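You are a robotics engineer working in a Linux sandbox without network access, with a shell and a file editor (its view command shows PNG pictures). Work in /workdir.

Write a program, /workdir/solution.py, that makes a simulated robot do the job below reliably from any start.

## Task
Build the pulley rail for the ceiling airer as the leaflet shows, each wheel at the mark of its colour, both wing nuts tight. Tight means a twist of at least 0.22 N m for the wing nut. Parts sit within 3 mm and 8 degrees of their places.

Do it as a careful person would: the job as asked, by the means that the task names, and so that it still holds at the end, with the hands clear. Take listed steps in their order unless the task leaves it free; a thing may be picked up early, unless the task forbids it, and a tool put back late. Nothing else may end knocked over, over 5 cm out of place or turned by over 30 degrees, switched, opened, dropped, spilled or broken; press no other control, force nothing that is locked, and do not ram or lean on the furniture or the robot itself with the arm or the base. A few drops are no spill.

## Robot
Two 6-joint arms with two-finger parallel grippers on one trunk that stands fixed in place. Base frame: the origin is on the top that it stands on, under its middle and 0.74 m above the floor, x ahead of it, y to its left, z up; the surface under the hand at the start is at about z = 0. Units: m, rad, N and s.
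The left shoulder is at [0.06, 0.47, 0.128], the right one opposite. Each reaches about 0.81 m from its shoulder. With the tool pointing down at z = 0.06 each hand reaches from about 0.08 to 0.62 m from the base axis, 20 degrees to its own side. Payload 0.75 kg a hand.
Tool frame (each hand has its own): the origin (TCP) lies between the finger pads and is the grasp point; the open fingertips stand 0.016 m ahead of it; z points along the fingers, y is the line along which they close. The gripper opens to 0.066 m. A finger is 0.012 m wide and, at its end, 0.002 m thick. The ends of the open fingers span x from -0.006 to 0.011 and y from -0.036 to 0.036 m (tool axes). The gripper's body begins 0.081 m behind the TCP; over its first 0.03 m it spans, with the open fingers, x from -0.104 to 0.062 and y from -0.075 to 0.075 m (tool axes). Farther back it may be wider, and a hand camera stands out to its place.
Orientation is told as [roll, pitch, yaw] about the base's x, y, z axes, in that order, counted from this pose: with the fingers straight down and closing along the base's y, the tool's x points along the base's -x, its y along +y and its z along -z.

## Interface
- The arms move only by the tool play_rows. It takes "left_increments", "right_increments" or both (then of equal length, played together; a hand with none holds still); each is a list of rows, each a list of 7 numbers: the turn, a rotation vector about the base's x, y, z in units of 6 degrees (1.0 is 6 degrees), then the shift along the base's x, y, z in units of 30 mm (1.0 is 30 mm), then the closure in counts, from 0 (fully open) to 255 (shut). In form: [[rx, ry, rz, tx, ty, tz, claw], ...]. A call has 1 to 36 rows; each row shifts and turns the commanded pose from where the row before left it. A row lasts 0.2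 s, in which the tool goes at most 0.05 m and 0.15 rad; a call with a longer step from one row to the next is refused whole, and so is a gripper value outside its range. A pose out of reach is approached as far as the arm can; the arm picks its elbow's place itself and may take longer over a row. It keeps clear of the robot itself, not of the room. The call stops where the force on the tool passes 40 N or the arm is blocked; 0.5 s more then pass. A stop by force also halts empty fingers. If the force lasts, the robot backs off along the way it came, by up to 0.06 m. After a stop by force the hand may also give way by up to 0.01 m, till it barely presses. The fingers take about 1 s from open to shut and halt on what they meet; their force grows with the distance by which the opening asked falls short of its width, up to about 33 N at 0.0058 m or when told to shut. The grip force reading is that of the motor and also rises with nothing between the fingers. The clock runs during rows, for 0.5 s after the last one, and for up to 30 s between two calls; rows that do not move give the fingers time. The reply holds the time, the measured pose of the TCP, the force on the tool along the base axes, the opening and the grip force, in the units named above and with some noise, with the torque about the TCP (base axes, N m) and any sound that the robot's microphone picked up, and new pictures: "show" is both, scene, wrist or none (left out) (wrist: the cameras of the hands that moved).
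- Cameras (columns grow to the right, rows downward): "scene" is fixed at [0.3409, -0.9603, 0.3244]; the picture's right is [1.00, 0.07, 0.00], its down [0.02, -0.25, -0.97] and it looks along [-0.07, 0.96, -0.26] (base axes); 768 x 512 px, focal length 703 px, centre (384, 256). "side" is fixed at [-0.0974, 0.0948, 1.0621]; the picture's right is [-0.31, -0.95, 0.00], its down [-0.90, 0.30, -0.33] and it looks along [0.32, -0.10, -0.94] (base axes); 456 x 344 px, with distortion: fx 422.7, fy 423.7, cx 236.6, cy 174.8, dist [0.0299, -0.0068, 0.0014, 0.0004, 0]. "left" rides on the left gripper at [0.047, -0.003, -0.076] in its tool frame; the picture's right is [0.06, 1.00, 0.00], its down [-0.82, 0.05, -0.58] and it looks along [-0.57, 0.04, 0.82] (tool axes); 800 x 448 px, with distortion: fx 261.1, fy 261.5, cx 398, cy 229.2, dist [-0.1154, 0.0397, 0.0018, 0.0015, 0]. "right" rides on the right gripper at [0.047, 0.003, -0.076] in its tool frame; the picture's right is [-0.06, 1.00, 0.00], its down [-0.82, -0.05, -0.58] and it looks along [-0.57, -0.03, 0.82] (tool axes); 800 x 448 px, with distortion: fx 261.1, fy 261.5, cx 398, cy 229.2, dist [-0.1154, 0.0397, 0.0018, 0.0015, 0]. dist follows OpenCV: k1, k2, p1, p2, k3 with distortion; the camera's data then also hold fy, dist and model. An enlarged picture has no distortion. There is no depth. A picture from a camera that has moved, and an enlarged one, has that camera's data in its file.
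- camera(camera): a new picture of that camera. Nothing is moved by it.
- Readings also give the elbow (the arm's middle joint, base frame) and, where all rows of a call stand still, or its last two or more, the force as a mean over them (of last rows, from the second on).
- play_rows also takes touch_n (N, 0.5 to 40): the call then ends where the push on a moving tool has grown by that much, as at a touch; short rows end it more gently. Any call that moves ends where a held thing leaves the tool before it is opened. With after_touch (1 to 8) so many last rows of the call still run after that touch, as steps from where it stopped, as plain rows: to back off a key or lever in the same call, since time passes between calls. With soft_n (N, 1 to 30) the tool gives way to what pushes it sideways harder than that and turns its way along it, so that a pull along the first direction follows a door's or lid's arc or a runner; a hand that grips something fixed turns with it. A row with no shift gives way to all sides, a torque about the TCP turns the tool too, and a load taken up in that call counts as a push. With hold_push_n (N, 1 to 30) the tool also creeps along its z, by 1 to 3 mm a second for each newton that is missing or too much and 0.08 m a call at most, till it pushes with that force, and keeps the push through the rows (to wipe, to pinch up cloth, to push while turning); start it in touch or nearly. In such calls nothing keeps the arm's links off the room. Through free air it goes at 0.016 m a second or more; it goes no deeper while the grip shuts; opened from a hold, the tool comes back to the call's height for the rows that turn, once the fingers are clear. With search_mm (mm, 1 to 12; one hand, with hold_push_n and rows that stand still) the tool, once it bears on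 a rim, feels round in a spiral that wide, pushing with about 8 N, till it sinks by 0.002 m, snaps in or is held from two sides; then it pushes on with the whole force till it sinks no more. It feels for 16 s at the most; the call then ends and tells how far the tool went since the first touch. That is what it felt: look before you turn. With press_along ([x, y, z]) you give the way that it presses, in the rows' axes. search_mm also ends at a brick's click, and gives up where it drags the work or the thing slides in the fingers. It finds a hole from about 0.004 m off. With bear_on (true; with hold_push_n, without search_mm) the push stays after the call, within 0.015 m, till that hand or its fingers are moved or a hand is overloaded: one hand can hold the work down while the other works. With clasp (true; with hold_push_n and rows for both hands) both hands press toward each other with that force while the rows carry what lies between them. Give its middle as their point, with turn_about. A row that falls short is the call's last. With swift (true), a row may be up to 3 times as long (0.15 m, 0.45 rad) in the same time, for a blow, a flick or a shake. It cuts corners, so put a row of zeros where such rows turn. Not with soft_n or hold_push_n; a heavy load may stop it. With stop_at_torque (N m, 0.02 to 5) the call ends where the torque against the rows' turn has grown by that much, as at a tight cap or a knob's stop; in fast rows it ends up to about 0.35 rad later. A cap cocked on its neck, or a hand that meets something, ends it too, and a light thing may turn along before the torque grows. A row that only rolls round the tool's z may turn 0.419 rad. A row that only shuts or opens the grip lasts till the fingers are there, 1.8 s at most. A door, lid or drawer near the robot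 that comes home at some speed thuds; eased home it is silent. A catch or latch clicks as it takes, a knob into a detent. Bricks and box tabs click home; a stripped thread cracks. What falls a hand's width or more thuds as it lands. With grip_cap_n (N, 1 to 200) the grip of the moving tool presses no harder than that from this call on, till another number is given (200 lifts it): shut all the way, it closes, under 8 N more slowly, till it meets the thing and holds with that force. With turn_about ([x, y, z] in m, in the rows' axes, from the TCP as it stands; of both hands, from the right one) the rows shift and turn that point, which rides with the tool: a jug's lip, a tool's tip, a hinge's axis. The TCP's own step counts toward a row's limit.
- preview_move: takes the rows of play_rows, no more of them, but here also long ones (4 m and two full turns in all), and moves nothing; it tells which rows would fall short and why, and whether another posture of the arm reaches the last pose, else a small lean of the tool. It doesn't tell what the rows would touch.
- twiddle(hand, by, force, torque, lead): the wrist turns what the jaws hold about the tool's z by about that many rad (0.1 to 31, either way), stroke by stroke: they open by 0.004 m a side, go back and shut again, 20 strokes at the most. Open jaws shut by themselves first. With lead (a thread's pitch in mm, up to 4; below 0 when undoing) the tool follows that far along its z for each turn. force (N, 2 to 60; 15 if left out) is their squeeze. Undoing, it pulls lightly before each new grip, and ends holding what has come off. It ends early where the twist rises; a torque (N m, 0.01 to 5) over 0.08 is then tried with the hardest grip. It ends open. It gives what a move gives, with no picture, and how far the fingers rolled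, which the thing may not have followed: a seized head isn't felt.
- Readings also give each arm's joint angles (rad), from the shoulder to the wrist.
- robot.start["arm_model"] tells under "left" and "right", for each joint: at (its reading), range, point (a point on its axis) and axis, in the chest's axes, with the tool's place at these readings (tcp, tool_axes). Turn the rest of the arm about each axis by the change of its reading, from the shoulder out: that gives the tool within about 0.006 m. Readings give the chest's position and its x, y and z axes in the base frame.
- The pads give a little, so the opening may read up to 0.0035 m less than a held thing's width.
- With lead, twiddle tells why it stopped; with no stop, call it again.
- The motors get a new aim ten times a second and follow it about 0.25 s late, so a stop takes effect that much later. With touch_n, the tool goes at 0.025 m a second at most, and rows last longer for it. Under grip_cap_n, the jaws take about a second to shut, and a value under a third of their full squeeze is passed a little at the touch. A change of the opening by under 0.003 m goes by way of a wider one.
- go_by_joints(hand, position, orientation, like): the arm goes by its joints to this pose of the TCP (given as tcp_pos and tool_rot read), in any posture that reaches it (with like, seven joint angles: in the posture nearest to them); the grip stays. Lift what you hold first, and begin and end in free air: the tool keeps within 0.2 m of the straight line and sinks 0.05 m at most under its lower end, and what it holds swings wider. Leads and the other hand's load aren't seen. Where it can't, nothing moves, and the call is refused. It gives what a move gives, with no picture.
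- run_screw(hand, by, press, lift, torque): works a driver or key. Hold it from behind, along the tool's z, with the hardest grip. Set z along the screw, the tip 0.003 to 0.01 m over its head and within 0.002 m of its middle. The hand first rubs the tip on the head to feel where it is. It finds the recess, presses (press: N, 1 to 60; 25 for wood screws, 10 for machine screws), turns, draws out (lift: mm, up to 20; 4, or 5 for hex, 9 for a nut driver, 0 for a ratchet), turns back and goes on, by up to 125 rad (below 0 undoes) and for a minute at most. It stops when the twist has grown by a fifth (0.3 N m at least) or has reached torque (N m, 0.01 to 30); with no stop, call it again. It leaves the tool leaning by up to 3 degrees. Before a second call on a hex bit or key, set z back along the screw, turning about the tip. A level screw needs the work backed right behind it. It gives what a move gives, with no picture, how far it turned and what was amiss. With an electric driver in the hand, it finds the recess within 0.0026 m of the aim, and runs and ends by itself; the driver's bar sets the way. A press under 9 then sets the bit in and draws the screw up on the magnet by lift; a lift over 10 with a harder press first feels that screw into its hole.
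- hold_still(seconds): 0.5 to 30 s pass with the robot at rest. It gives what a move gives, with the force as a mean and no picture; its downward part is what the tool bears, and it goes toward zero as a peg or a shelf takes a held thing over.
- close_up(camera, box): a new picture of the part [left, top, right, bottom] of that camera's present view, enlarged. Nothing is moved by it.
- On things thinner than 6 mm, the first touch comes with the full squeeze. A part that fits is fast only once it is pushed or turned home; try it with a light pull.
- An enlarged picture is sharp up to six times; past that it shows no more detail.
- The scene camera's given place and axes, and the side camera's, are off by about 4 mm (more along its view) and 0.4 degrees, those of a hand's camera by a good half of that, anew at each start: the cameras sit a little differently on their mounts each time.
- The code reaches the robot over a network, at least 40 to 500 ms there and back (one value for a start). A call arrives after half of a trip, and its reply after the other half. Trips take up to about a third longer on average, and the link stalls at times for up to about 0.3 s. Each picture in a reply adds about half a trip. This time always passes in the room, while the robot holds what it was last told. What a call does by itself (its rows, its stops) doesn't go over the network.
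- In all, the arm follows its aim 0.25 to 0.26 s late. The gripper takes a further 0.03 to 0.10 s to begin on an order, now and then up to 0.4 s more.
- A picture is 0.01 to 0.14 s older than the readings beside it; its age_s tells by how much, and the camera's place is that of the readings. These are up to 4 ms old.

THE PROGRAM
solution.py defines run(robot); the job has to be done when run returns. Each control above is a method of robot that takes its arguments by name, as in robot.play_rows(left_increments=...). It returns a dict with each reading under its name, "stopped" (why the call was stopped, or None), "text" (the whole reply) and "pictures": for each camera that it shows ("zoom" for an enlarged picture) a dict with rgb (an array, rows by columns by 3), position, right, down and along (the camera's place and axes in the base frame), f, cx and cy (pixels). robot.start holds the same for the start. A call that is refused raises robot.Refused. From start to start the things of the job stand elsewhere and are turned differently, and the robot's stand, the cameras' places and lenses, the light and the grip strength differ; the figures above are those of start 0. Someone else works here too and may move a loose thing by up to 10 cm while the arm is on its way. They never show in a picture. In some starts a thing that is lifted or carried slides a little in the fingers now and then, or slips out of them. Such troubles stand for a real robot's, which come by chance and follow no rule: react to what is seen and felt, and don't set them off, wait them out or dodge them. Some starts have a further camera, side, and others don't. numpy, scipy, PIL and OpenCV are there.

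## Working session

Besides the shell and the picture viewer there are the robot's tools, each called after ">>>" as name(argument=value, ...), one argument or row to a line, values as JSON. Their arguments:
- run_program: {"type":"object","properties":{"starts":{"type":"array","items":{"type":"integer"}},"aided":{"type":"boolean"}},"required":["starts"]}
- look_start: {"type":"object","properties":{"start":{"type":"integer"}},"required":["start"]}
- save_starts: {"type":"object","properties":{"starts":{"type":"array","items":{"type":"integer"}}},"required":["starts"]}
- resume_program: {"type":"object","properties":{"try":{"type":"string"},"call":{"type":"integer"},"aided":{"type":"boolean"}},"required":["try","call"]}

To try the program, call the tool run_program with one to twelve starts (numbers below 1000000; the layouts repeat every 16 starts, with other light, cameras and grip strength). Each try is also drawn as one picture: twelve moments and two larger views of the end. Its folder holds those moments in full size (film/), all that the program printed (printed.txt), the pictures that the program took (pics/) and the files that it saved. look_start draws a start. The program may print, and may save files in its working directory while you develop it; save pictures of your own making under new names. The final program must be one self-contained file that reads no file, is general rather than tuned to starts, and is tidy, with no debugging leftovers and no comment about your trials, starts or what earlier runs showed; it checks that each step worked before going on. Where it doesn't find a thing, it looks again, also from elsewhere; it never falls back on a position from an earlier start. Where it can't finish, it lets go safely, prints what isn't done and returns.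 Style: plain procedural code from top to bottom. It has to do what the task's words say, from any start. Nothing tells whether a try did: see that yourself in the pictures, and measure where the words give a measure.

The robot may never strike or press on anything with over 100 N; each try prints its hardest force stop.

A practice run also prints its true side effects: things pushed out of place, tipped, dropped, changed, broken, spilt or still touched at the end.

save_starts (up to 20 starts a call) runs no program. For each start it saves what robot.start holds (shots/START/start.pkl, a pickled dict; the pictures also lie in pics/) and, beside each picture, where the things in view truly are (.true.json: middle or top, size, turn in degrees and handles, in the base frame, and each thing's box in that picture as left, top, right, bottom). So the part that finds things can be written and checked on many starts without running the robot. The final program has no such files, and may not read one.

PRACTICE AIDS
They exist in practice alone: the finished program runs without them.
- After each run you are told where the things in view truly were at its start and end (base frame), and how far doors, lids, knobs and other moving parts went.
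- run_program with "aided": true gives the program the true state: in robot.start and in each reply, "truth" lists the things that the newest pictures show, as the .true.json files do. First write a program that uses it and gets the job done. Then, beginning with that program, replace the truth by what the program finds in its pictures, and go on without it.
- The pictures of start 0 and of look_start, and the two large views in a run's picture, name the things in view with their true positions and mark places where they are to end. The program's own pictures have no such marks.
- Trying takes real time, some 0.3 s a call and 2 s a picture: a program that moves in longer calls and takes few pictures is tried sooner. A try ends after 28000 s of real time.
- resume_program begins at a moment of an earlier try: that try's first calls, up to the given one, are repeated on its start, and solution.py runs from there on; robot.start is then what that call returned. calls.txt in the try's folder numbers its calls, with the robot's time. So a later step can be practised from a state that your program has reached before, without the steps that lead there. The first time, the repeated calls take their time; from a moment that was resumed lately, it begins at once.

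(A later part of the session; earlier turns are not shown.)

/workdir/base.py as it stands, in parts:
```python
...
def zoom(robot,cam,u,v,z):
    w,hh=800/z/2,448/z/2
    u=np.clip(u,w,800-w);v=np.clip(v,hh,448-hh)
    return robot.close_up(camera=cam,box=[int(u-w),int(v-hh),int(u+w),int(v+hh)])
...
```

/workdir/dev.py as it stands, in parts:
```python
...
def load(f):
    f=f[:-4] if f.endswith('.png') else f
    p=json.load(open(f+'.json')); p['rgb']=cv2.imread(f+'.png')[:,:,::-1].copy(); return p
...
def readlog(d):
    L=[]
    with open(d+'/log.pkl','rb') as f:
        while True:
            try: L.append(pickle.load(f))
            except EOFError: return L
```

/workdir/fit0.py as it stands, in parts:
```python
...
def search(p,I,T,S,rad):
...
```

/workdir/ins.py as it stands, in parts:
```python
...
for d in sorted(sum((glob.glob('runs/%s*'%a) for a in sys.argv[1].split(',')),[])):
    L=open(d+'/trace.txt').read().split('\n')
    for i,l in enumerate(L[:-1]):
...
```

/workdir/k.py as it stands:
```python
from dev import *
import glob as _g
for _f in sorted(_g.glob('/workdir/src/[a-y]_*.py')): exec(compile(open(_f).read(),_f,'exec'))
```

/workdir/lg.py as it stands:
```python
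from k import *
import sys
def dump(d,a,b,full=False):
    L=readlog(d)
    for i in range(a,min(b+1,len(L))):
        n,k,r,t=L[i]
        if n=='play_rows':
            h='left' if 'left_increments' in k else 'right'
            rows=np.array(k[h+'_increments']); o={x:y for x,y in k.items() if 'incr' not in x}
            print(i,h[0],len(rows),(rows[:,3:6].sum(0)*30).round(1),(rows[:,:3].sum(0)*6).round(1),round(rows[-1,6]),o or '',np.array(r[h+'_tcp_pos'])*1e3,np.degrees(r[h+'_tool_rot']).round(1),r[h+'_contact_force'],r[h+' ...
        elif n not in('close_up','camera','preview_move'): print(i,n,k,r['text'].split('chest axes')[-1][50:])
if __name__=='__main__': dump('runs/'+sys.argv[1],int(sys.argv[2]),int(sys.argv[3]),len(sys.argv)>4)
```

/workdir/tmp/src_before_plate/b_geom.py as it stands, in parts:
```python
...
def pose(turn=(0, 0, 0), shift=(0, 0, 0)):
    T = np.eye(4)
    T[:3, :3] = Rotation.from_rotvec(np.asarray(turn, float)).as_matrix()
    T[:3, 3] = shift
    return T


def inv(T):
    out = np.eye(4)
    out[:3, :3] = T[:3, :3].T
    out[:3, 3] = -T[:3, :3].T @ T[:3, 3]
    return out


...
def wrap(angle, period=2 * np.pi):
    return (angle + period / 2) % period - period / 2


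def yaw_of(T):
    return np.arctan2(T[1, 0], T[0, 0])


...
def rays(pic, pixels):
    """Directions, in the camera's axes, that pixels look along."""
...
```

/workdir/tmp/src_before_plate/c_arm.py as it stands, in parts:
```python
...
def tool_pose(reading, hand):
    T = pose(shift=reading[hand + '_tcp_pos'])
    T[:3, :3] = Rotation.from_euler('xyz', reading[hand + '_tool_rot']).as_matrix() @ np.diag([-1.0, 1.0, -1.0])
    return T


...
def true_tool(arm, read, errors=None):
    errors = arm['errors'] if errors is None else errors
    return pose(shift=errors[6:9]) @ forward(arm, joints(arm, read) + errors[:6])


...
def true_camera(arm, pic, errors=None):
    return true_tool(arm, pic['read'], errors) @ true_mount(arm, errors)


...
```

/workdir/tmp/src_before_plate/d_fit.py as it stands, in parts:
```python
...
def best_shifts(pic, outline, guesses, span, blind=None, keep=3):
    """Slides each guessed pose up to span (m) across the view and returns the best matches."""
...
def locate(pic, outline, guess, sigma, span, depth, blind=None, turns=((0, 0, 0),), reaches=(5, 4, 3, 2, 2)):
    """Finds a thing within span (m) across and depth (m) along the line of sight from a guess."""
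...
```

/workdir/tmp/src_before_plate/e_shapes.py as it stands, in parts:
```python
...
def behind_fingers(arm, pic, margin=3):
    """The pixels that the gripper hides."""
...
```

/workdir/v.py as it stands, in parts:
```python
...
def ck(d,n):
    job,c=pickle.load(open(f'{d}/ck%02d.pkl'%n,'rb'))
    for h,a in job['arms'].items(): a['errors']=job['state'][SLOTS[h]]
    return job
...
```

```bash
cd /workdir && grep -o -E "\(stud,[^a-z]*(touched[^a-z]*)*\(tip,[^a-z]*(\(stroke,[^(]*\([^)]*\)+)?" runs/029_*/trace.txt runs/033_*/trace.txt | sed 's/runs\///; s/\/trace.txt//' | cut -c1-260
```

```text
029_start14:(stud,(0.57),([ 0.7,-0.7])) 0.8/8/0.2 0.8/3/0.1 0.9/2/0.2 0.9/2/0.6 | 1.7/8/0.1 1.1/4/0.1 0.4/2/0.3 (tip,([-0.4, 0.8, 8.4]),[-1.1,1.7,7.8]) (stroke,0.13,False,([0.5,0.2,7.6]))
029_start14:(stud,(0.64),([ 0.8,-0.6])) 0.2/7/0.4 0.8/3/0.3 1.0/1/0.3 1.2/1/0.3 | 0.7/7/0.2 0.6/4/0.2 (tip,([-0.7,-0.1, 8.8]),[0.6,-0.1,9.7]) (stroke,0.1,False,([-0.1, 0.5, 8.4]))
029_start15:(stud,(0.56),([0.7,0.3])) touched | touched | 2.2/7/0.4 1.4/2/0.5 0.9/2/0.4 (tip,([-0.8, 0.1, 8.8]),[1.1,2.4,3.6]) (stroke,0.08,False,([0.4,2. ,8. ]))
029_start15:(stud,(0.59),([-0.2, 0.6])) 0.6/8/0.4 0.8/4/0.3 0.4/2/0.8 (tip,([ 0.3,-0.2, 8.1]),[0.0,0.4,12.1]) (stroke,0.05,False,([0.6,0.5,7.1]))
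029_start16:(stud,(0.73),([-0.2,-1.2])) 0.6/6/0.5 1.4/4/0.5 1.2/2/0.4 1.1/0/0.4 | 0.7/8/0.2 0.9/3/0.4 1.0/1/0.4 0.5/-1/0.7 (tip,([0.3,0.5,8.3]),[-1.0,0.5,4.2]) (stroke,0.08,False,([ 3.9,-1.5, 7.4]))
029_start16:(stud,(0.69),([ 0.6,-0.1])) 0.6/8/0.4 0.7/2/0.2 1.4/1/0.4 1.0/-1/0.2 | 0.2/8/0.2 0.4/2/0.4 (tip,([-0.2, 0.4, 8.4]),[2.4,-0.5,5.8]) (stroke,0.15,False,([1.1,1.5,7.6]))
029_start18:(stud,(0.66),([0.5,0.6])) 1.4/7/0.4 0.1/4/0.1 (tip,([-0.6, 0.2, 8.8]),[0.3,-0.7,11.0]) (stroke,0.12,False,([ 1.7,-1. , 8. ]))
029_start18:(stud,(0.68),([-0.2, 0.6])) 1.0/8/0.3 0.5/3/0.3 (tip,([-0.5,-0.1, 9. ]),[-0.5,0.1,11.7]) (stroke,0.11,False,([1. ,1.8,8.2]))
029_start19:(stud,(0.56),([ 0.4,-0.3])) 1.7/8/0.3 1.5/3/0.3 1.6/2/1.0 1.3/-0/1.0 | 0.7/8/0.2 0.4/3/0.2 (tip,([-0.2, 0.3, 8.5]),[-0.1,0.3,10.9]) (stroke,0.09,False,([ 1.2,-0.4, 7.7]))
029_start19:(stud,(0.58),([-0.1,-0.2])) 0.5/7/0.1 1.0/4/0.1 0.2/2/0.2 (tip,([-0.1,-0.3, 8.4]),[-1.7,-0.3,12.0]) (stroke,0.1,False,([1.2,1.3,7.8]))
029_start20:(stud,(0.68),([0.4,0.2])) 0.9/6/0.2 0.5/4/0.2 (tip,([0.1,0.2,8.5]),[-0.5,0.0,9.2]) (stroke,0.09,False,([ 4.6,-2.4, 7.3]))
029_start20:(stud,(0.6),([0.3,0. ])) 0.4/7/0.2 0.8/4/0.0 0.7/1/0.3 0.9/0/0.4 | 0.9/8/0.2 0.9/1/0.1 1.0/1/0.1 0.9/-0/0.1 | 1.6/7/0.1 1.0/2/0.2 1.3/0/0.5 1.1/-0/0.8 | 0.9/8/0.4 0.9/3/0.5 (tip,([-0.1,-0.3, 8.3]),[-0.7,0.6,9.0]) (stroke,0.13,False,([1. ,0.6,7.9]))
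029_start22:(stud,(0.61),([-0. ,-0.2])) 1.4/7/0.5 0.5/4/0.7 (tip,([-0.2,-0.2, 8.4]),[-0.6,0.0,12.8]) (stroke,0.18,False,([ 1.9,-1. , 7.2]))
029_start22:(stud,(0.61),([ 0.3,-0.1])) 0.3/7/0.1 0.2/4/0.2 (tip,([1. ,0.6,8. ]),[1.2,-1.0,10.0]) (stroke,0.12,False,([1.4,0.9,6.7]))
029_start23:(stud,(0.62),([0.4,0.7])) 1.9/7/0.2 1.1/3/0.3 1.3/1/0.4 1.5/-1/0.7 | 0.1/8/0.2 0.2/3/0.2 (tip,([0.9,0.6,8.5]),[-0.7,-0.3,8.4]) (stroke,0.1,False,([0.2,0.8,7.7]))
029_start23:(stud,(0.65),([ 0.1,-0.6])) 1.1/7/0.3 0.6/4/0.3 0.3/1/0.3 (tip,([-0.2,-0. , 8.5]),[0.3,2.1,9.7]) (stroke,0.12,False,([0.4,0.5,7.7]))
029_start24:(stud,(0.68),([ 0.8,-0.7])) 0.6/7/0.5 0.3/4/0.7 (tip,([0.4,0.2,8.5]),[1.1,2.2,8.8]) (stroke,0.08,False,([1.1,1.2,7.9]))
029_start24:(stud,(0.54),([ 0.5,-0.6])) 0.8/7/0.1 0.6/4/0.2 0.4/2/0.2 (tip,([0.2,0.2,8.6]),[-3.4,-1.2,15.6]) (stroke,0.13,False,([0.3,0.3,7. ]))
029_start27:(stud,(0.68),([ 0.6,-0.6])) 2.2/4/0.9 0.9/3/0.6 1.9/3/0.7 0.6/-0/0.8 (tip,([-0. , 0.1, 9.1]),[0.5,1.4,3.2]) (stroke,0.12,False,([ 1.2,-1.2, 8.1]))
029_start27:(stud,(0.68),([ 1. ,-0.5])) 0.9/6/0.3 0.7/1/0.2 1.0/1/0.2 0.6/1/0.4 | 1.8/7/0.2 1.3/2/0.2 1.1/0/0.3 1.5/-0/0.3 | 0.8/8/0.1 0.9/4/0.0 (tip,([-1.4, 0.1, 8.6]),[-0.4,-0.4,10.9]) (stroke,0.16,False,([0.1,1.6,6.6]))
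029_start28:(stud,(0.57),([0.1,0.5])) 1.5/7/0.1 0.1/3/0.2 (tip,([ 1.9, 0.1,10.6]),[-1.5,0.5,9.0]) (stroke,0.12,False,([-0.2,-0.6, 6.5]))
029_start28:(stud,(0.53),([0.3,0.4])) 1.3/7/0.0 0.9/4/0.0 0.9/1/0.0 1.2/0/0.4 | 1.1/7/0.1 0.8/2/0.4 0.6/2/0.4 (tip,([0.5,0.1,9. ]),[1.5,2.3,8.4]) (stroke,0.1,False,([0.3,0.3,8.2]))
033_start25:(stud,(0.68),([ 0.1,-0.9])) 0.8/7/0.4 0.8/4/0.4 (tip,([ 0.3,-0.5, 8.6]),[-0.5,1.8,6.9]) (stroke,None,([0.4,0. ,7.8]))
033_start25:(stud,(0.59),([ 0.9,-0.2])) 0.7/6/0.3 0.7/3/0.3 (tip,([0.8,0. ,8.9]),[0.3,-0.3,10.8]) (stroke,None,([-0.1,-0.2, 8.2]))
033_start26:(stud,(0.69),([0.6,0.4])) 1.0/7/0.1 0.7/4/0.3 (tip,([0.5,0. ,8.3]),[-1.7,0.0,9.1]) (stroke,None,([ 1.2,-0.4, 7.2]))
033_start26:(stud,(0.55),([0.9,0.3])) 1.1/7/0.4 0.8/2/0.4 0.5/1/0.6 (tip,([0.3,0.2,8.5]),[0.2,1.3,8.9]) (stroke,None,([0. ,0.2,8. ]))
033_start29:(stud,(0.61),([ 0.8,-0.3])) 1.3/7/0.4 0.4/0/0.4 (tip,([-0.4, 0.7, 8.9]),[1.3,-0.5,6.4]) (stroke,None,([0.4,0.3,7.8]))
033_start29:(stud,(0.58),([0.9,0. ])) 0.7/6/0.3 0.9/4/0.3 0.3/2/0.2 (tip,([-0.1,-0.4, 8.6]),[-1.3,-1.3,11.9]) (stroke,None,([1. ,0.6,5.7]))
033_start31:(stud,(0.62),([0.3,0.6])) 0.4/5/0.6 0.9/4/0.6 1.2/1/0.6 0.6/-2/0.9 | 0.8/6/0.2 1.8/6/0.4 0.7/1/0.1 (tip,([ 0.7, 0.8,10.4]),[1.4,6.2,10.0]) (stroke,None,([ 7.5, 0.1,10.5]))
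033_start31:(stud,(0.63),([0.9,0.5])) touched | 0.6/6/0.2 0.7/3/0.4 (tip,([ 0.2,-0.2, 8.4]),[2.0,4.1,8.5]) (stroke,None,([1. ,1. ,7.7]))
033_start33:(stud,(0.53),([ 0.7,-0.1])) 0.7/6/0.3 0.7/3/0.5 (tip,([ 0.3,-0.1, 8.8]),[2.0,-1.2,9.3]) (stroke,None,([ 0.7,-0. , 7.9]))
033_start33:(stud,(0.69),([ 0.1,-0.1])) 0.9/6/0.3 1.1/5/0.5 0.8/1/0.3 0.9/0/0.3 | 0.6/7/0.2 1.0/3/0.1 (tip,([-0.5, 0.2, 9.1]),[-2.3,-3.7,8.7]) (stroke,None,([0.7,1. ,7.1]))
033_start34:(stud,(0.73),([0.3,0.4])) 0.8/7/0.1 0.9/4/0.2 0.5/1/0.5 (tip,([-0.2, 0.5, 8.6]),[0.3,-0.7,9.5]) (stroke,None,([ 1.7,-0.8, 7.5]))
033_start34:(stud,(0.52),([-0. , 0.5])) 0.6/7/0.2 1.1/2/0.1 1.4/2/0.1 0.5/1/0.4 (tip,([-0.1, 0.1, 8.4]),[-0.1,-1.2,8.2]) (stroke,None,([0.4,1.1,8. ]))
033_start35:(stud,(0.65),([ 0.6,-0.6])) 0.2/8/0.1 0.4/5/0.1 (tip,([-0.5, 0.1, 8.7]),[1.1,0.2,10.5]) (stroke,None,([ 1.1,-0.9, 7.6]))
033_start35:(stud,(0.67),([ 0.7,-0.7])) 0.6/7/0.3 0.3/5/0.3 (tip,([-0.2,-0.3, 8.3]),[-0.1,-1.8,12.0]) (stroke,None,([0.5,0.8,7.8]))
033_start36:(stud,(0.65),([0.6,0.4])) 1.0/7/0.0 0.6/3/0.3 (tip,([-1. , 0.5, 8.9]),[-0.3,1.1,8.8]) (stroke,None,([ 0.1,-0.1, 8.1]))
033_start36:(stud,(0.61),([0.8,0.8])) 1.1/8/0.3 0.8/4/0.3 (tip,([ 0. ,-0.6, 8.7]),[-1.2,-1.2,13.7]) (stroke,None,([1. ,0.6,7.9]))
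033_start37:(stud,(0.45),([ 1. ,-0.1])) 1.8/8/0.3 1.5/3/0.2 2.0/0/0.7 2.0/-2/0.8 | 1.0/7/0.3 0.4/2/0.2 (tip,([-0.2,-0.9,10.9]),[0.2,-0.6,10.4]) (stroke,None,([-4. ,-2.6,10.1]))
033_start39:(stud,(0.7),([0.6,0.5])) 1.5/7/0.5 0.4/4/0.1 (tip,([ 0.2,-0.1, 8.8]),[2.6,-2.3,10.8]) (stroke,None,([ 1.5,-1. , 7.7]))
033_start39:(stud,(0.56),([0. ,0.5])) 1.0/6/0.3 0.7/3/0.1 (tip,([ 0.5,-0. , 8.7]),[-0.2,-0.1,5.3]) (stroke,None,([1.7,1.1,8. ]))
```

```bash
cd /workdir && for s in 25 29 33 34; do echo "== $s"; sed -n '/step 16/,$p' runs/033_start$s/trace.txt | sed -E 's/ m[0-9]+//g' | grep -B1 Setback | rev | cut -c1-520 | rev; done; echo == 30; sed -n '/step 7/,$p' runs/033_start30/trace.txt | sed -E 's/ m[0-9]+//g' | grep -v -E "^ +\((r|p),(True|False|np)" | cut -c1-500 | head -12; for s in 26 33; do grep -B3 "not gripped" runs/033_start$s/trace.txt | cut -c1-400; done
```

```text
== 25
== 29
== 33
== 34
== 30
[216] step 7
    
[217] bush [0.394 0.103] left 0 315 1.01 over
    (see,(0.27),([-1.1, 2.1,-1.9]),([0.1,0.1]))
[219] Setback: the bush is not where it was
[240] [('washer', array([ 0.429, -0.349]), 0.54), ('blue', array([0.196, 0.302]), 0.7), ('green', array([0.404, 0.27 ]), 0.61), ('washer', array([ 0.43 , -0.295]), 0.68), ('bush', array([0.394, 0.103]), 0.59), ('nut', array([ 0.347, -0.303]), 0.52), ('yellow', array([0.082, 0.11 ]), 0.69), ('red', array([0.315, 0.191]), 0.66), ('nut', array([ 0.431, -0.489]), 0.57), ('bush', array([ 0.494, -0.031]), 0.6), ('plate', array([ 0.428, -0.075]), 1.0)]
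    
[242] bush [0.394 0.103] left 0 315 1.01 over
    (see,(0.26),([-1. , 2.6,-0.5]),([0.4,0.1]))
[244] Setback: the bush is not where it was
[265] [('washer', array([ 0.428, -0.349]), 0.39), ('green', array([0.404, 0.269]), 0.65), ('blue', array([0.195, 0.302]), 0.57), ('nut', array([ 0.346, -0.303]), 0.51), ('washer', array([ 0.429, -0.293]), 0.45), ('yellow', array([0.082, 0.11 ]), 0.73), ('bush', array([0.393, 0.103]), 0.51), ('red', array([0.314, 0.191]), 0.69), ('nut', array([ 0.43, -0.49]), 0.53), ('bush', array([ 0.494, -0.032]), 0.58), ('washer', array([0.325, 0.565]), 0.07), ('plate', array([ 0.428, -0.075]), 1.0)]
    
    
[233] bush [0.153 0.099] right 0.17 75 0.4 
    (see,(0.66),([-0.7,-0.2,-2.6]),([0.3,0. ])) 1.5/11/0.4 touched | 0.5/6/0.2 0.4/6/0.3 (at,([-0.3, 1.4, 1.9])) (gap,0.0203)
[246] Setback: the bush was not gripped
    
[77] roller [ 0.367 -0.135] right 0 15 0.27 
    (see,(0.87),([-1.6, 0.6, 0.4]),([-0.2,-0.2])) 1.0/7/0.0 0.7/3/0.1 (at,([-0.6,-0.2, 0.6])) (gap,0.0003)
[85] Setback: the roller was not grippedbash: rev: command not found
bash: rev: command not found
bash: rev: command not found
bash: rev: command not found
bash: rev: command not found
bash: rev: command not found
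bash: rev: command not found
bash: rev: command not found
```

```bash
cd /workdir && cat > ctx.py <<'E'
import sys,re
d,pat=sys.argv[1:3]; n=int(sys.argv[3]) if len(sys.argv)>3 else 1; w=int(sys.argv[4]) if len(sys.argv)>4 else 500
L=[re.sub(r' m\d+','',l.rstrip()) for l in open(f'runs/{d}/trace.txt')]
for i,l in enumerate(L):
    if re.search(pat,l):
        for k in range(max(i-n,0),i+1):
            if L[k].strip() and not re.match(r' +\((r|p),(True|False|np)',L[k]): print(L[k][-w:])
E
python3 ctx.py 033_start30 slipped 3; for s in 25 29 33 34; do echo == $s; python3 ctx.py 033_start$s 'Setback.*nut' 1 420; done; python3 lg.py 033_start30 168 186 | cut -c1-200;  dmesg 2>/dev/null | tail -3
```

```text
[163] bush [0.453 0.154] left 0.17 315 0.43
    (see,(0.85),([ 2.2,-0.5,-0.1]),([-0.3,-0.1])) 0.9/6/0.2 1.3/2/0.3 1.3/1/0.3 0.7/1/0.5 (at,([-0.3,-0.8, 3.3])) (at,([-1. , 0.5,-1.8])) (gap,0.0127) (turn,11)
[174] Setback: the bush slipped out of the fingers
== 25
    (see,(0.6),([ 0.6,-0.1, 0.2]),([0.1,0. ])) (see,(0.77),([ 0.1, 0.4,-0.1]),([0.2,0.4])) 2.3/7/0.9 2.3/5/1.1 2.3/5/1.1 2.3/4/1.3 | 1.5/8/0.3 1.3/2/0.5 1.5/-1/0.6 1.0/-1/0.2 | 1.6/5/0.8 0.4/3/0.4 (at,([ 0.6, 1.5,11.7]))
[467] Setback: something is in the way of the fingers at the nut
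== 29
False) (see,(0.65),([ 0.1,-0.1,-0.7]),([-0.2,-0.1])) (N,(36.2),(1.6),0.1,False) (see,(0.8),([-0. , 0.2,-0.6]),([-0.4,-0.1])) (N,(35.6),(1.6),0.13,False) (see,(0.83),([ 0.3,-0.1, 0. ]),([-0.2,-0.1])) (N,(35.6),(1.5),0.11,False) (see,(0.83),([-0.3, 0.1,-0.5]),([-0.3,-0.4])) (N,(35.1),(1.6),0.12,False) (see,(0.84),([ 0. ,-0. ,-1.3]),([-0.2, 0.1])) (N,(33.8),(1.6),0.09,False) (see,(0.86),([ 0.2, 0.5,-0.4]),([-0.3,-0.1]))
[572] Setback: the nut was not gripped on its stud
== 33
0.8, 2.4]),([0.3,0.1])) (see,(0.6),([ 0.2, 0. ,-0.6]),([0.2,0. ])) (N,(38.8),(2.0),0.12,False) (see,(0.75),([ 0.1,-0.1, 0.1]),([ 0.6,-0.1])) (N,(38.9),(2.0),0.14,False) (see,(0.73),([ 0.1,-0. ,-0.6]),([ 0.6,-0.3])) (N,(38.3),(2.0),0.16,False) (see,(0.54),([ 0.4,-0.2,-0.5]),([0.1,0.1])) (see,(0.81),([-0.4, 0. ,-0. ]),([0.1,0.1])) (see,(0.56),([ 0.4, 0.1,-0.2]),([0.4,0.1])) (see,(0.78),([-0.2, 0.1, 0.2]),([ 0.1,-0. ]))
[648] Setback: the nut was not seen on its stud
    (see,(0.73),([-0. ,-0.8, 0.7]),([ 0.7,-0.1])) (N,(37.7),(2.0),0.13,False) (see,(0.54),([-0.2,-0. ,-1. ]),([ 0.3,-0.1])) (see,(0.81),([-0.1, 0.3, 0.2]),([0.1,0.1])) (see,(0.56),([ 0.1,-0.3, 0.1]),([0.3,0.1])) (see,(0.79),([-0.3, 0.1,-0.1]),([-0., 0.]))
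[685] Setback: the nut was not seen on its stud
    (see,(0.7),([ 0.2,-0.9,-0. ]),([-0.3, 0.5])) (N,(37.0),(2.0),0.16,False) (see,(0.54),([ 0.1, 0.1,-0.6]),([0.2,0. ])) (N,(36.4),(2.0),0.09,False) (see,(0.7),([-0.4, 0.1,-0.6]),([ 0.5,-0.2])) (N,(35.8),(2.0),0.13,False) (see,(0.53),([-0. ,-0.2,-0.3]),([ 0. ,-0.1])) (see,(0.81),([-0.2, 0.2,-0.4]),([ 0.1,-0.1])) (see,(0.54),([ 0.2,-0. ,-0.2]),([ 0.2,-0. ])) (see,(0.8),([-0.3,-0.2, 0.2]),([0.,0.]))
[736] Setback: the nut was not seen on its stud
),(2.0),0.14,False) (see,(0.7),([-0.3, 0.3,-0.8]),([ 0.4,-0.5])) (N,(34.4),(1.9),0.12,False) (see,(0.57),([ 0.5,-0.1,-0.6]),([-0.1,-0.3])) (N,(33.8),(1.9),0.13,False) (see,(0.72),([-0.3,-0.1,-0.5]),([ 0.5,-0.3])) (N,(33.3),(2.0),0.15,False) (see,(0.53),([ 0.5,-0. ,-0.3]),([ 0.1,-0.2])) (see,(0.79),([-0.3, 0.1,-0.3]),([0.2,0.3])) (see,(0.54),([ 0.3,-0.1, 0. ]),([ 0.1,-0.1])) (see,(0.81),([-0.4, 0.3,-0.2]),([0.2,0.1]))
[794] Setback: the nut was not seen on its stud
== 34
1.1/2/0.1 1.4/2/0.1 0.5/1/0.4 (tip,([-0.1, 0.1, 8.4]),[-0.1,-1.2,8.2]) (stroke,None,([0.4,1.1,8. ])) (rail,((0.9),)) (see,(0.75),([-0. , 1.2, 0.1]),([-0.4, 0.3])) (see,(0.77),([-0.2,-0.2, 3.2]),([ 0.3,-0.3])) (N,(40.2),(2.0),0.14,False) (see,(0.52),([ 0.4,-0.1,-1.1]),([-0.3, 0.1])) (see,(0.78),([-0.4, 0.1,-0.3]),([-0.2, 0.1])) (see,(0.57),([ 0.3, 0.2,-0.2]),([ 0.2,-0.2])) (see,(0.78),([-0.2,-0.4, 0.2]),([-0.1,-0. ]))
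[614] Setback: the nut was not seen on its stud
    (see,(0.57),([-0.1,-0.2, 1.6]),([-0.2, 0.1])) (N,(38.6),(2.0),0.12,False) (see,(0.69),([ 0.4,-0.1,-0.5]),([-1. , 0.9])) (N,(38.1),(2.0),0.13,False) (see,(0.52),([-0.3,-0.1,-0.7]),([0.2,0.1])) (see,(0.78),([0.1,0.2,0.2]),([-0.3, 0.2])) (see,(0.54),([ 0.2, 0. ,-0.3]),([ 0.3,-0.1])) (see,(0.77),([-0.3, 0. , 0.2]),([-0.1, 0.1]))
[658] Setback: the nut was not seen on its stud
    (see,(0.53),([ 0.1,-0.1, 0.3]),([0.1,0.2])) (see,(0.77),([-0.2, 0. , 0.1]),([-0.2, 0. ])) (see,(0.55),([ 0.3,-0.1, 0.4]),([0.1,0.4])) (see,(0.8),([-0.4, 0. ,-0.7]),([-0.2, 0.1]))
[688] Setback: the nut was not seen on its stud
168 l 4 [-0.7 -0.9 -0.4] [-0.3  0.2 -0.1] 131 {'touch_n': 8} [456.3 158.2  35.1] [  4.6  -7.1 -51.1] [1.3, -0.9, 1.5] -0.02 31.7 
169 l 4 [-0.2 -1.1  0. ] [-0.3  0.  -0.1] 131 {'touch_n': 8} [456.2 156.4  34.9] [  4.3  -7.5 -51.4] [0.6, -1.3, 1.3] 0.0 31.7 
170 l 5 [ -0.3   0.3 -13.5] [ 0.   0.1 -0.1] 131 {'touch_n': 7} [455.4 156.2  24.6] [  4.1  -7.7 -51.4] [0.4, -1.1, 2.5] 0.03 31.7 
171 l 4 [ 0.3  0.7 -2.3] [ 0.2  0.1 -0.3] 131 {'touch_n': 7} [454.8 157.3  19.5] [  4.1  -7.1 -51.8] [-1.0, 0.5, 1.9] 0.07 31.7 
172 l 1 [0. 0. 0.] [0. 0. 0.] 255  [455.3 156.9  19.4] [  4.1  -7.3 -51.8] [0.1, -1.8, 3.9] 0.07 12.7 
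173 l 6 [ 3.1 -4.1 53.1] [-0.9 -1.1 -0. ] 255  [455.1 156.5  55.1] [  3.9  -6.7 -51.8] [0.0, -1.3, -3.1] 0.03 12.7 
174 l 16 [-133.3 -193.1   -1.8] [  1.8   1.2 -27.5] 255  [351.1  -1.8  76.3] [  4.   -5.7 -74.1] [6.3, -7.9, 0.1] -0.02 0.0 in row 8 (
175 l 1 [0. 0. 0.] [0. 0. 0.] 209  [353.7   1.2  77.2] [  4.1  -6.1 -73.5] [5.3, -8.6, 0.2] -0.05 12.2 
176 l 3 [ 0.7 -0.1 40.6] [-2.2 -1.6  0.6] 209  [353.2   1.4 112.8] [  4.9  -7.9 -73.2] [0.5, 0.0, -2.7] -0.05 12.2 
177 go_by_joints {'hand': 'left', 'position': [0.3518169526966164, -0.0019145878387789965, 0.11694877848624888], 'orientation': [0.08665443020553198, -0.14335564156215108, -1.2842756594056728]} 0]]
178 l 14 [-69.1  99.5 115.4] [ 1.5  4.6 71.1] 0 {'show': 'wrist'} [284.2  95.2 219.8] [ 4.5 -3.9 -2.4] [1.8, -4.2, 0.6] -0.08 65.7 
179 l 7 [98.3  7.3 11. ] [0.7 0.7 1. ] 0 {'show': 'wrist'} [378.4 105.6 234.1] [ 4.8 -3.3 -1. ] [-5.5, 7.2, -4.6] 0.05 65.7 
180 l 8 [-126.4  -29.2  -12.4] [-0.9  4.9 -0.7] 0 {'show': 'wrist'} [257.2  74.7 217.4] [ 4.6  1.7 -1.9] [4.5, -8.4, 3.0] -0.07 65.7 
181 l 7 [-79.5  72.8  -7. ] [ 0.9 20.2 -0.1] 0 {'show': 'wrist'} [174.3 147.1 215.3] [ 4.3 21.4 -1.5] [3.4, -5.9, 1.2] 0.05 65.7 
182 l 8 [ 20.5 152.6  21.1] [ 1.  -7.7  0.1] 0 {'show': 'wrist'} [197.3 303.2 241.1] [ 4.6 14.  -1.3] [2.1, -3.0, 1.8] 0.04 65.7 
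183 l 7 [ 98.5 -21.8  14.8] [ -0.2 -16.9  -0.6] 0 {'show': 'wrist'} [289.7 280.7 256.6] [ 5.1 -2.3 -2.2] [-3.2, 2.7, -2.7] 0.03 65.7 
184 l 8 [144.5 -33.5  22.6] [0.3 0.9 1.3] 0 {'show': 'wrist'} [436.5 246.7 274. ] [ 5.3 -1.9 -1. ] [-7.1, 4.1, -4.9] 0.07 65.7 
185 l 8 [ 37.6 129.6   9.8] [ 0.7 -4.2 -0.6] 0 {'show': 'wrist'} [478.7 373.9 278.2] [ 6.1 -5.  -1.5] [7.4, -2.9, 3.9] 0.06 65.7 
186 l 9 [-170.2   84.1  -23.3] [ 0.4 12.3  0.4] 0 {'show': 'wrist'} [305.9 460.  264.4] [ 5.7  6.2 -1.6] [3.2, -0.5, 1.5] 0.07 65.7 
```

View /workdir/runs/033_start30/film.png

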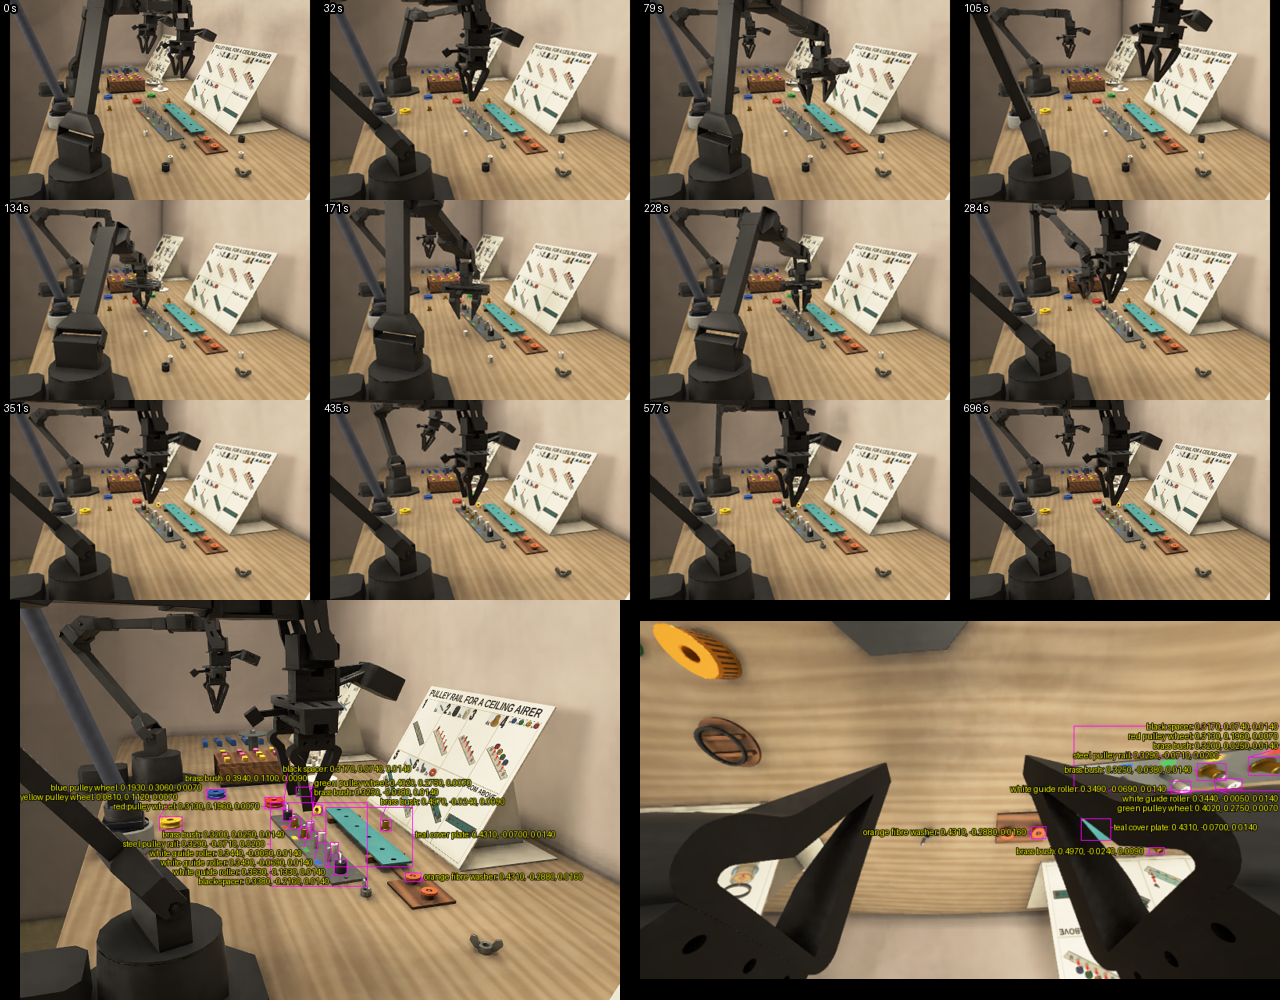

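```bash
cd /workdir && cat > t47.py <<'E'
from v import *
import sys
def nutpics(d,a,b):
    n=max(int(f[-6:-4]) for f in glob.glob(d+'/ck*.pkl') if pickle.load(open(f,'rb'))[1]<=a)
    job=ck(d,n); L=readlog(d)
    fs=sorted(glob.glob(d+'/pics/*zoom.png'),key=lambda f:int(os.path.basename(f).split('_')[0])); k=max(len(fs)-sum(l[0]=='close_up' for l in L),0)
    for i,(nm,ar,r,t) in enumerate(L):
        if 'left_tcp_pos' in r: last=r
        if nm=='close_up':
            k+=1
            if a<=i<=b:
                p=load(fs[k-1]); p.update(r['pictures']['zoom']); h=ar['camera']; p.update(hand=h,call=i,load=None,gap=last[h+'_finger_gap'],read=tool_pose(last,h)); yield job,p
if __name__=='__main__':
    ims=[]
    for d,a,b in (('runs/033_start33',640,648),('runs/033_start34',606,614),('runs/033_start26',790,798)):
        for job,p in list(nutpics(d,a,b))[-4:]:
            ims.append(cv2.resize(p['rgb'][:,176:624,::-1],(380,380)))
    cv2.imwrite('tmp/a.png',np.vstack([np.hstack(ims[i:i+4]) for i in range(0,12,4)]))
E
python3 t47.py
```

```text
(no output)
```

View /workdir/tmp/a.png

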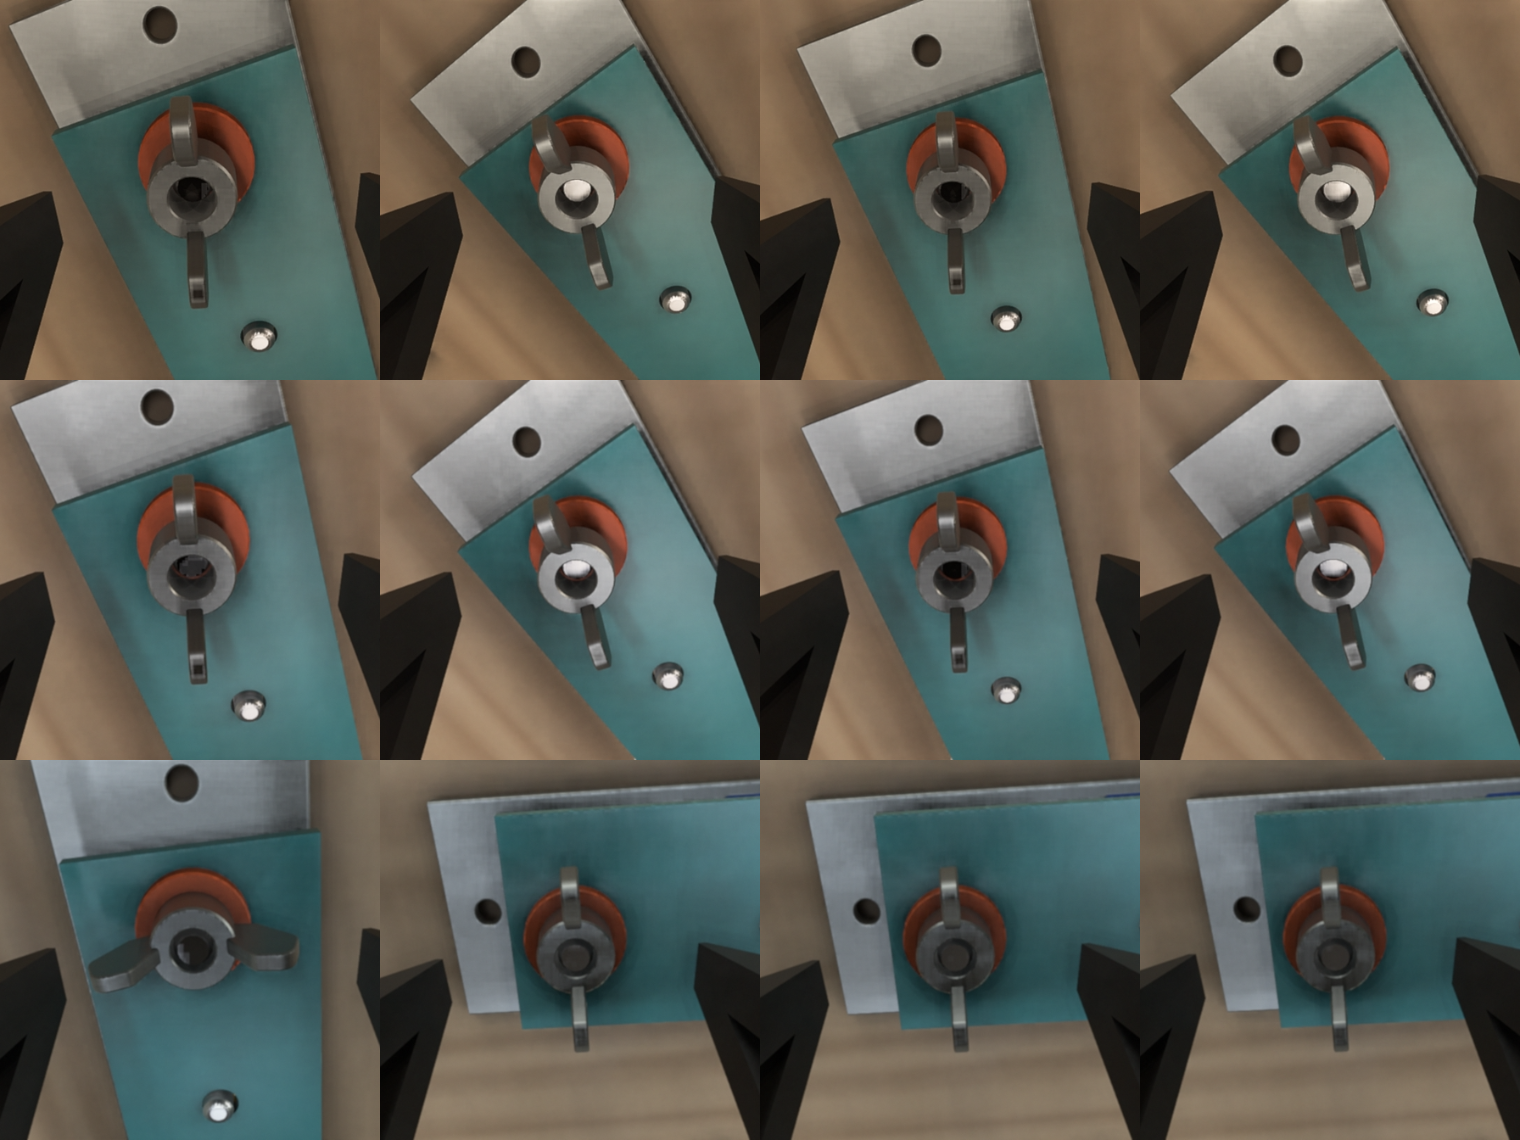

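```bash
cd /workdir && cat > t48.py <<'E'
from t47 import *
import time
S=[]
for d in sorted(glob.glob('runs/033_*')+glob.glob('runs/029_start1[468]')+glob.glob('runs/029_start2[28]')):
    if not os.path.exists(d+'/ck17.pkl'): continue
    a=pickle.load(open(d+'/ck17.pkl','rb'))[1]; n=0
    for lo,hi in ((pickle.load(open(d+'/ck16.pkl','rb'))[1],a),(a,9999)):
        for job,p in nutpics(d,lo,hi):
            if abs(p['gap']-0.052)<0.002:
                n+=1
                if n%3: continue
                arm=job['arms'][p['hand']]; C=true_camera(arm,p); r=C[:3,:3]@rays(p,(400,224)); x=C[:3,3]+r*(0.046-C[2,3])/r[2]
                T=pose((0,0,yaw_of(true_tool(arm,p['read']))),(x[0],x[1],0.036))
                S.append((d[5:],p['call'],cv2.imencode('.png',p['rgb'])[1],{k:v for k,v in p.items() if k!='rgb'},arm,C,T))
pickle.dump(S,open('tmp/nuts.pkl','wb')); print(len(S))
E
python3 t48.py; cat > t49.py <<'E'
from v import *
import time,sys
S=pickle.load(open('tmp/nuts.pkl','rb'))
def fit(s,yaws,keep=3):
    d,c,png,p,arm,C,T=s; p=dict(p,rgb=cv2.imdecode(png,1))
    global best_shifts
    best_shifts.__defaults__=(None,keep)
    seen,share,_=locate(p,nut_outline,inv(C)@T,[0.02,0.02,3,0.007,0.007,0.012],0.007,0.0055,behind_fingers(arm,p),[(0,0,y) for y in yaws])
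    return share,wrap(yaw_of(C@seen)-yaw_of(T),np.pi),(C@seen)[2,3]
if __name__=='__main__':
  R=[]
  for yaws,keep in ((np.arange(-1.5,1.6,0.2),3),(np.arange(-1.5,1.6,0.1),3),(np.arange(-1.5,1.6,0.1),6)):
    t=time.time(); r=np.array([fit(s,yaws,keep) for s in S]); R.append(r); print(np.percentile(r[:,0],[0,2,5,10,25,50,90]).round(2),(time.time()-t)/len(S),flush=True)
  R=np.array(R); pickle.dump(R,open('tmp/R.pkl','wb'))
  for i,s in enumerate(S):
    if R[:,i,0].min()<0.6 or np.ptp(R[:,i,1])>0.05: print(s[0],s[1],R[:,i,0].round(2),R[:,i,1].round(2),(R[:,i,2]*1e3).round(1))
E
timeout 570 python3 t49.py
```

```text
174
[0.31 0.33 0.37 0.46 0.57 0.73 0.81] 0.2450877907632411
[0.32 0.33 0.38 0.61 0.7  0.75 0.81] 0.43015722570748166
[0.32 0.33 0.4  0.61 0.71 0.75 0.82] 0.4401918937420023
029_start14 668 [0.56 0.67 0.67] [0.08 0.01 0.01] [36.4 36.4 36.4]
029_start14 689 [0.58 0.72 0.72] [-0.06 -0.   -0.  ] [34.4 34.4 34.4]
029_start14 710 [0.59 0.74 0.74] [0.07 0.03 0.03] [32.6 32.6 32.6]
029_start14 768 [0.34 0.39 0.39] [-0.68  0.08  0.08] [37.1 39.9 39.9]
029_start14 828 [0.58 0.79 0.79] [-0.3  -0.01 -0.01] [37.  37.2 37.2]
029_start14 870 [0.6  0.79 0.79] [-0.08 -0.01 -0.01] [32.9 33.1 33.1]
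029_start14 911 [0.4  0.39 0.41] [ 1.1   0.19 -0.78] [35.5 36.8 37.1]
029_start16 886 [0.48 0.87 0.87] [0.12 0.01 0.01] [19.2 33.3 33.3]
029_start16 927 [0.56 0.72 0.72] [0.11 0.19 0.19] [38.8 38.6 38.6]
029_start16 990 [0.54 0.7  0.7 ] [-0.05  0.    0.  ] [33.6 33.6 33.6]
029_start16 1027 [0.53 0.7  0.71] [0.3  0.02 0.01] [33.8 33.8 33.8]
029_start16 1074 [0.39 0.39 0.4 ] [ 0.12 -0.03 -0.03] [34.7 31.3 31.4]
029_start18 600 [0.45 0.59 0.59] [0.12 0.02 0.02] [18.1 19.8 19.8]
029_start18 634 [0.61 0.79 0.79] [0.08 0.02 0.02] [39. 39. 39.]
029_start22 706 [0.54 0.69 0.69] [-0.04 -0.01 -0.01] [34.4 34.4 34.4]
029_start22 760 [0.58 0.73 0.73] [-0.05 -0.01 -0.01] [32.4 32.5 32.5]
029_start22 796 [0.56 0.73 0.73] [0.27 0.22 0.22] [38.8 38.7 38.7]
029_start22 854 [0.58 0.73 0.73] [0.08 0.01 0.01] [34.3 34.1 34.1]
029_start22 875 [0.57 0.71 0.71] [0.07 0.01 0.01] [32.1 32.2 32.2]
029_start22 903 [0.4  0.4  0.41] [0.09 0.09 0.09] [36.3 36.3 37.1]
029_start28 909 [0.33 0.35 0.35] [-0.38 -0.21 -0.21] [34.2 34.2 34.2]
029_start28 967 [0.59 0.76 0.76] [0.07 0.01 0.01] [37.6 37.6 37.6]
033_start25 609 [0.55 0.68 0.68] [-0.07 -0.01 -0.01] [32.5 32.4 32.4]
033_start25 631 [0.32 0.33 0.33] [-0.3  -0.19 -0.19] [33.1 32.  32. ]
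033_start25 665 [0.56 0.74 0.74] [0.08 0.03 0.03] [39.1 39.2 39.1]
033_start25 728 [0.56 0.69 0.69] [0.07 0.02 0.02] [33.3 33.3 33.3]
033_start25 752 [0.57 0.7  0.7 ] [-0.29 -0.01 -0.01] [33.9 33.7 33.7]
033_start26 620 [0.33 0.33 0.33] [-0.29 -0.29 -0.21] [24.1 24.1 26.2]
033_start26 694 [0.46 0.66 0.66] [-0.27  0.01  0.01] [35.1 35.  35. ]
033_start26 731 [0.51 0.68 0.68] [0.06 0.01 0.01] [32.1 32.2 32.2]
033_start26 764 [0.49 0.65 0.65] [ 0.3  -0.01 -0.01] [34.1 34.  34. ]
033_start26 798 [0.42 0.57 0.57] [-0.27  0.02  0.02] [34.5 33.8 33.8]
033_start26 854 [0.46 0.62 0.62] [0.09 0.01 0.01] [34.7 34.5 34.5]
033_start26 888 [0.47 0.6  0.6 ] [-0.04 -0.   -0.  ] [34.  33.8 33.8]
033_start29 625 [0.35 0.35 0.35] [-0.25 -0.25 -0.25] [22.5 22.5 22.5]
033_start29 677 [0.56 0.76 0.76] [-0.08  0.01  0.01] [38.1 38.1 38.1]
033_start29 698 [0.53 0.75 0.75] [-0.1   0.21  0.21] [36.2 36.1 36.2]
033_start31 706 [0.46 0.64 0.64] [0.31 0.   0.  ] [36.5 33.6 33.6]
033_start33 583 [0.4  0.4  0.42] [-0.42 -0.42  0.24] [21.3 21.3 24.5]
033_start33 621 [0.6  0.79 0.79] [0.06 0.   0.  ] [38.8 39.  39. ]
033_start33 642 [0.57 0.76 0.76] [0.07 0.02 0.02] [37.6 37.7 37.7]
033_start33 730 [0.55 0.7  0.7 ] [0.07 0.02 0.02] [35.3 35.4 35.4]
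033_start33 774 [0.57 0.72 0.72] [0.06 0.02 0.02] [33.8 33.9 33.9]
033_start33 837 [0.33 0.33 0.33] [0.39 0.39 0.37] [31.8 31.8 30. ]
033_start34 573 [0.38 0.42 0.42] [-0.07 -0.17 -0.17] [42.4 27.4 27.4]
033_start34 608 [0.52 0.71 0.71] [0.07 0.02 0.02] [38.8 38.7 38.7]
033_start34 652 [0.52 0.75 0.75] [ 0.31 -0.   -0.  ] [37.8 37.3 37.3]
033_start34 719 [0.57 0.73 0.73] [0.07 0.02 0.02] [37. 37. 37.]
033_start34 740 [0.54 0.73 0.73] [0.08 0.01 0.01] [35.  34.9 34.9]
033_start34 785 [0.59 0.72 0.72] [0.09 0.01 0.01] [33.7 33.8 33.8]
033_start35 546 [0.62 0.78 0.78] [0.12 0.01 0.01] [33.9 33.9 34. ]
033_start35 599 [0.31 0.32 0.32] [-0.21 -0.37 -0.37] [21.8 31.8 31.8]
033_start35 735 [0.4  0.38 0.4 ] [0.39 0.29 0.39] [21.9 26.9 21. ]
033_start36 527 [0.33 0.33 0.33] [-0.53 -0.53 -0.53] [20.6 20.6 20.6]
033_start39 635 [0.35 0.35 0.35] [-0.34 -0.34 -0.34] [25.6 25.6 25.2]
033_start39 676 [0.59 0.76 0.76] [0.14 0.21 0.21] [38.8 38.9 38.9]
033_start39 708 [0.55 0.76 0.76] [-0.1   0.01  0.01] [36.3 36.5 36.5]
033_start39 740 [0.52 0.74 0.74] [-0.29  0.01  0.01] [33.9 33.8 33.8]
```

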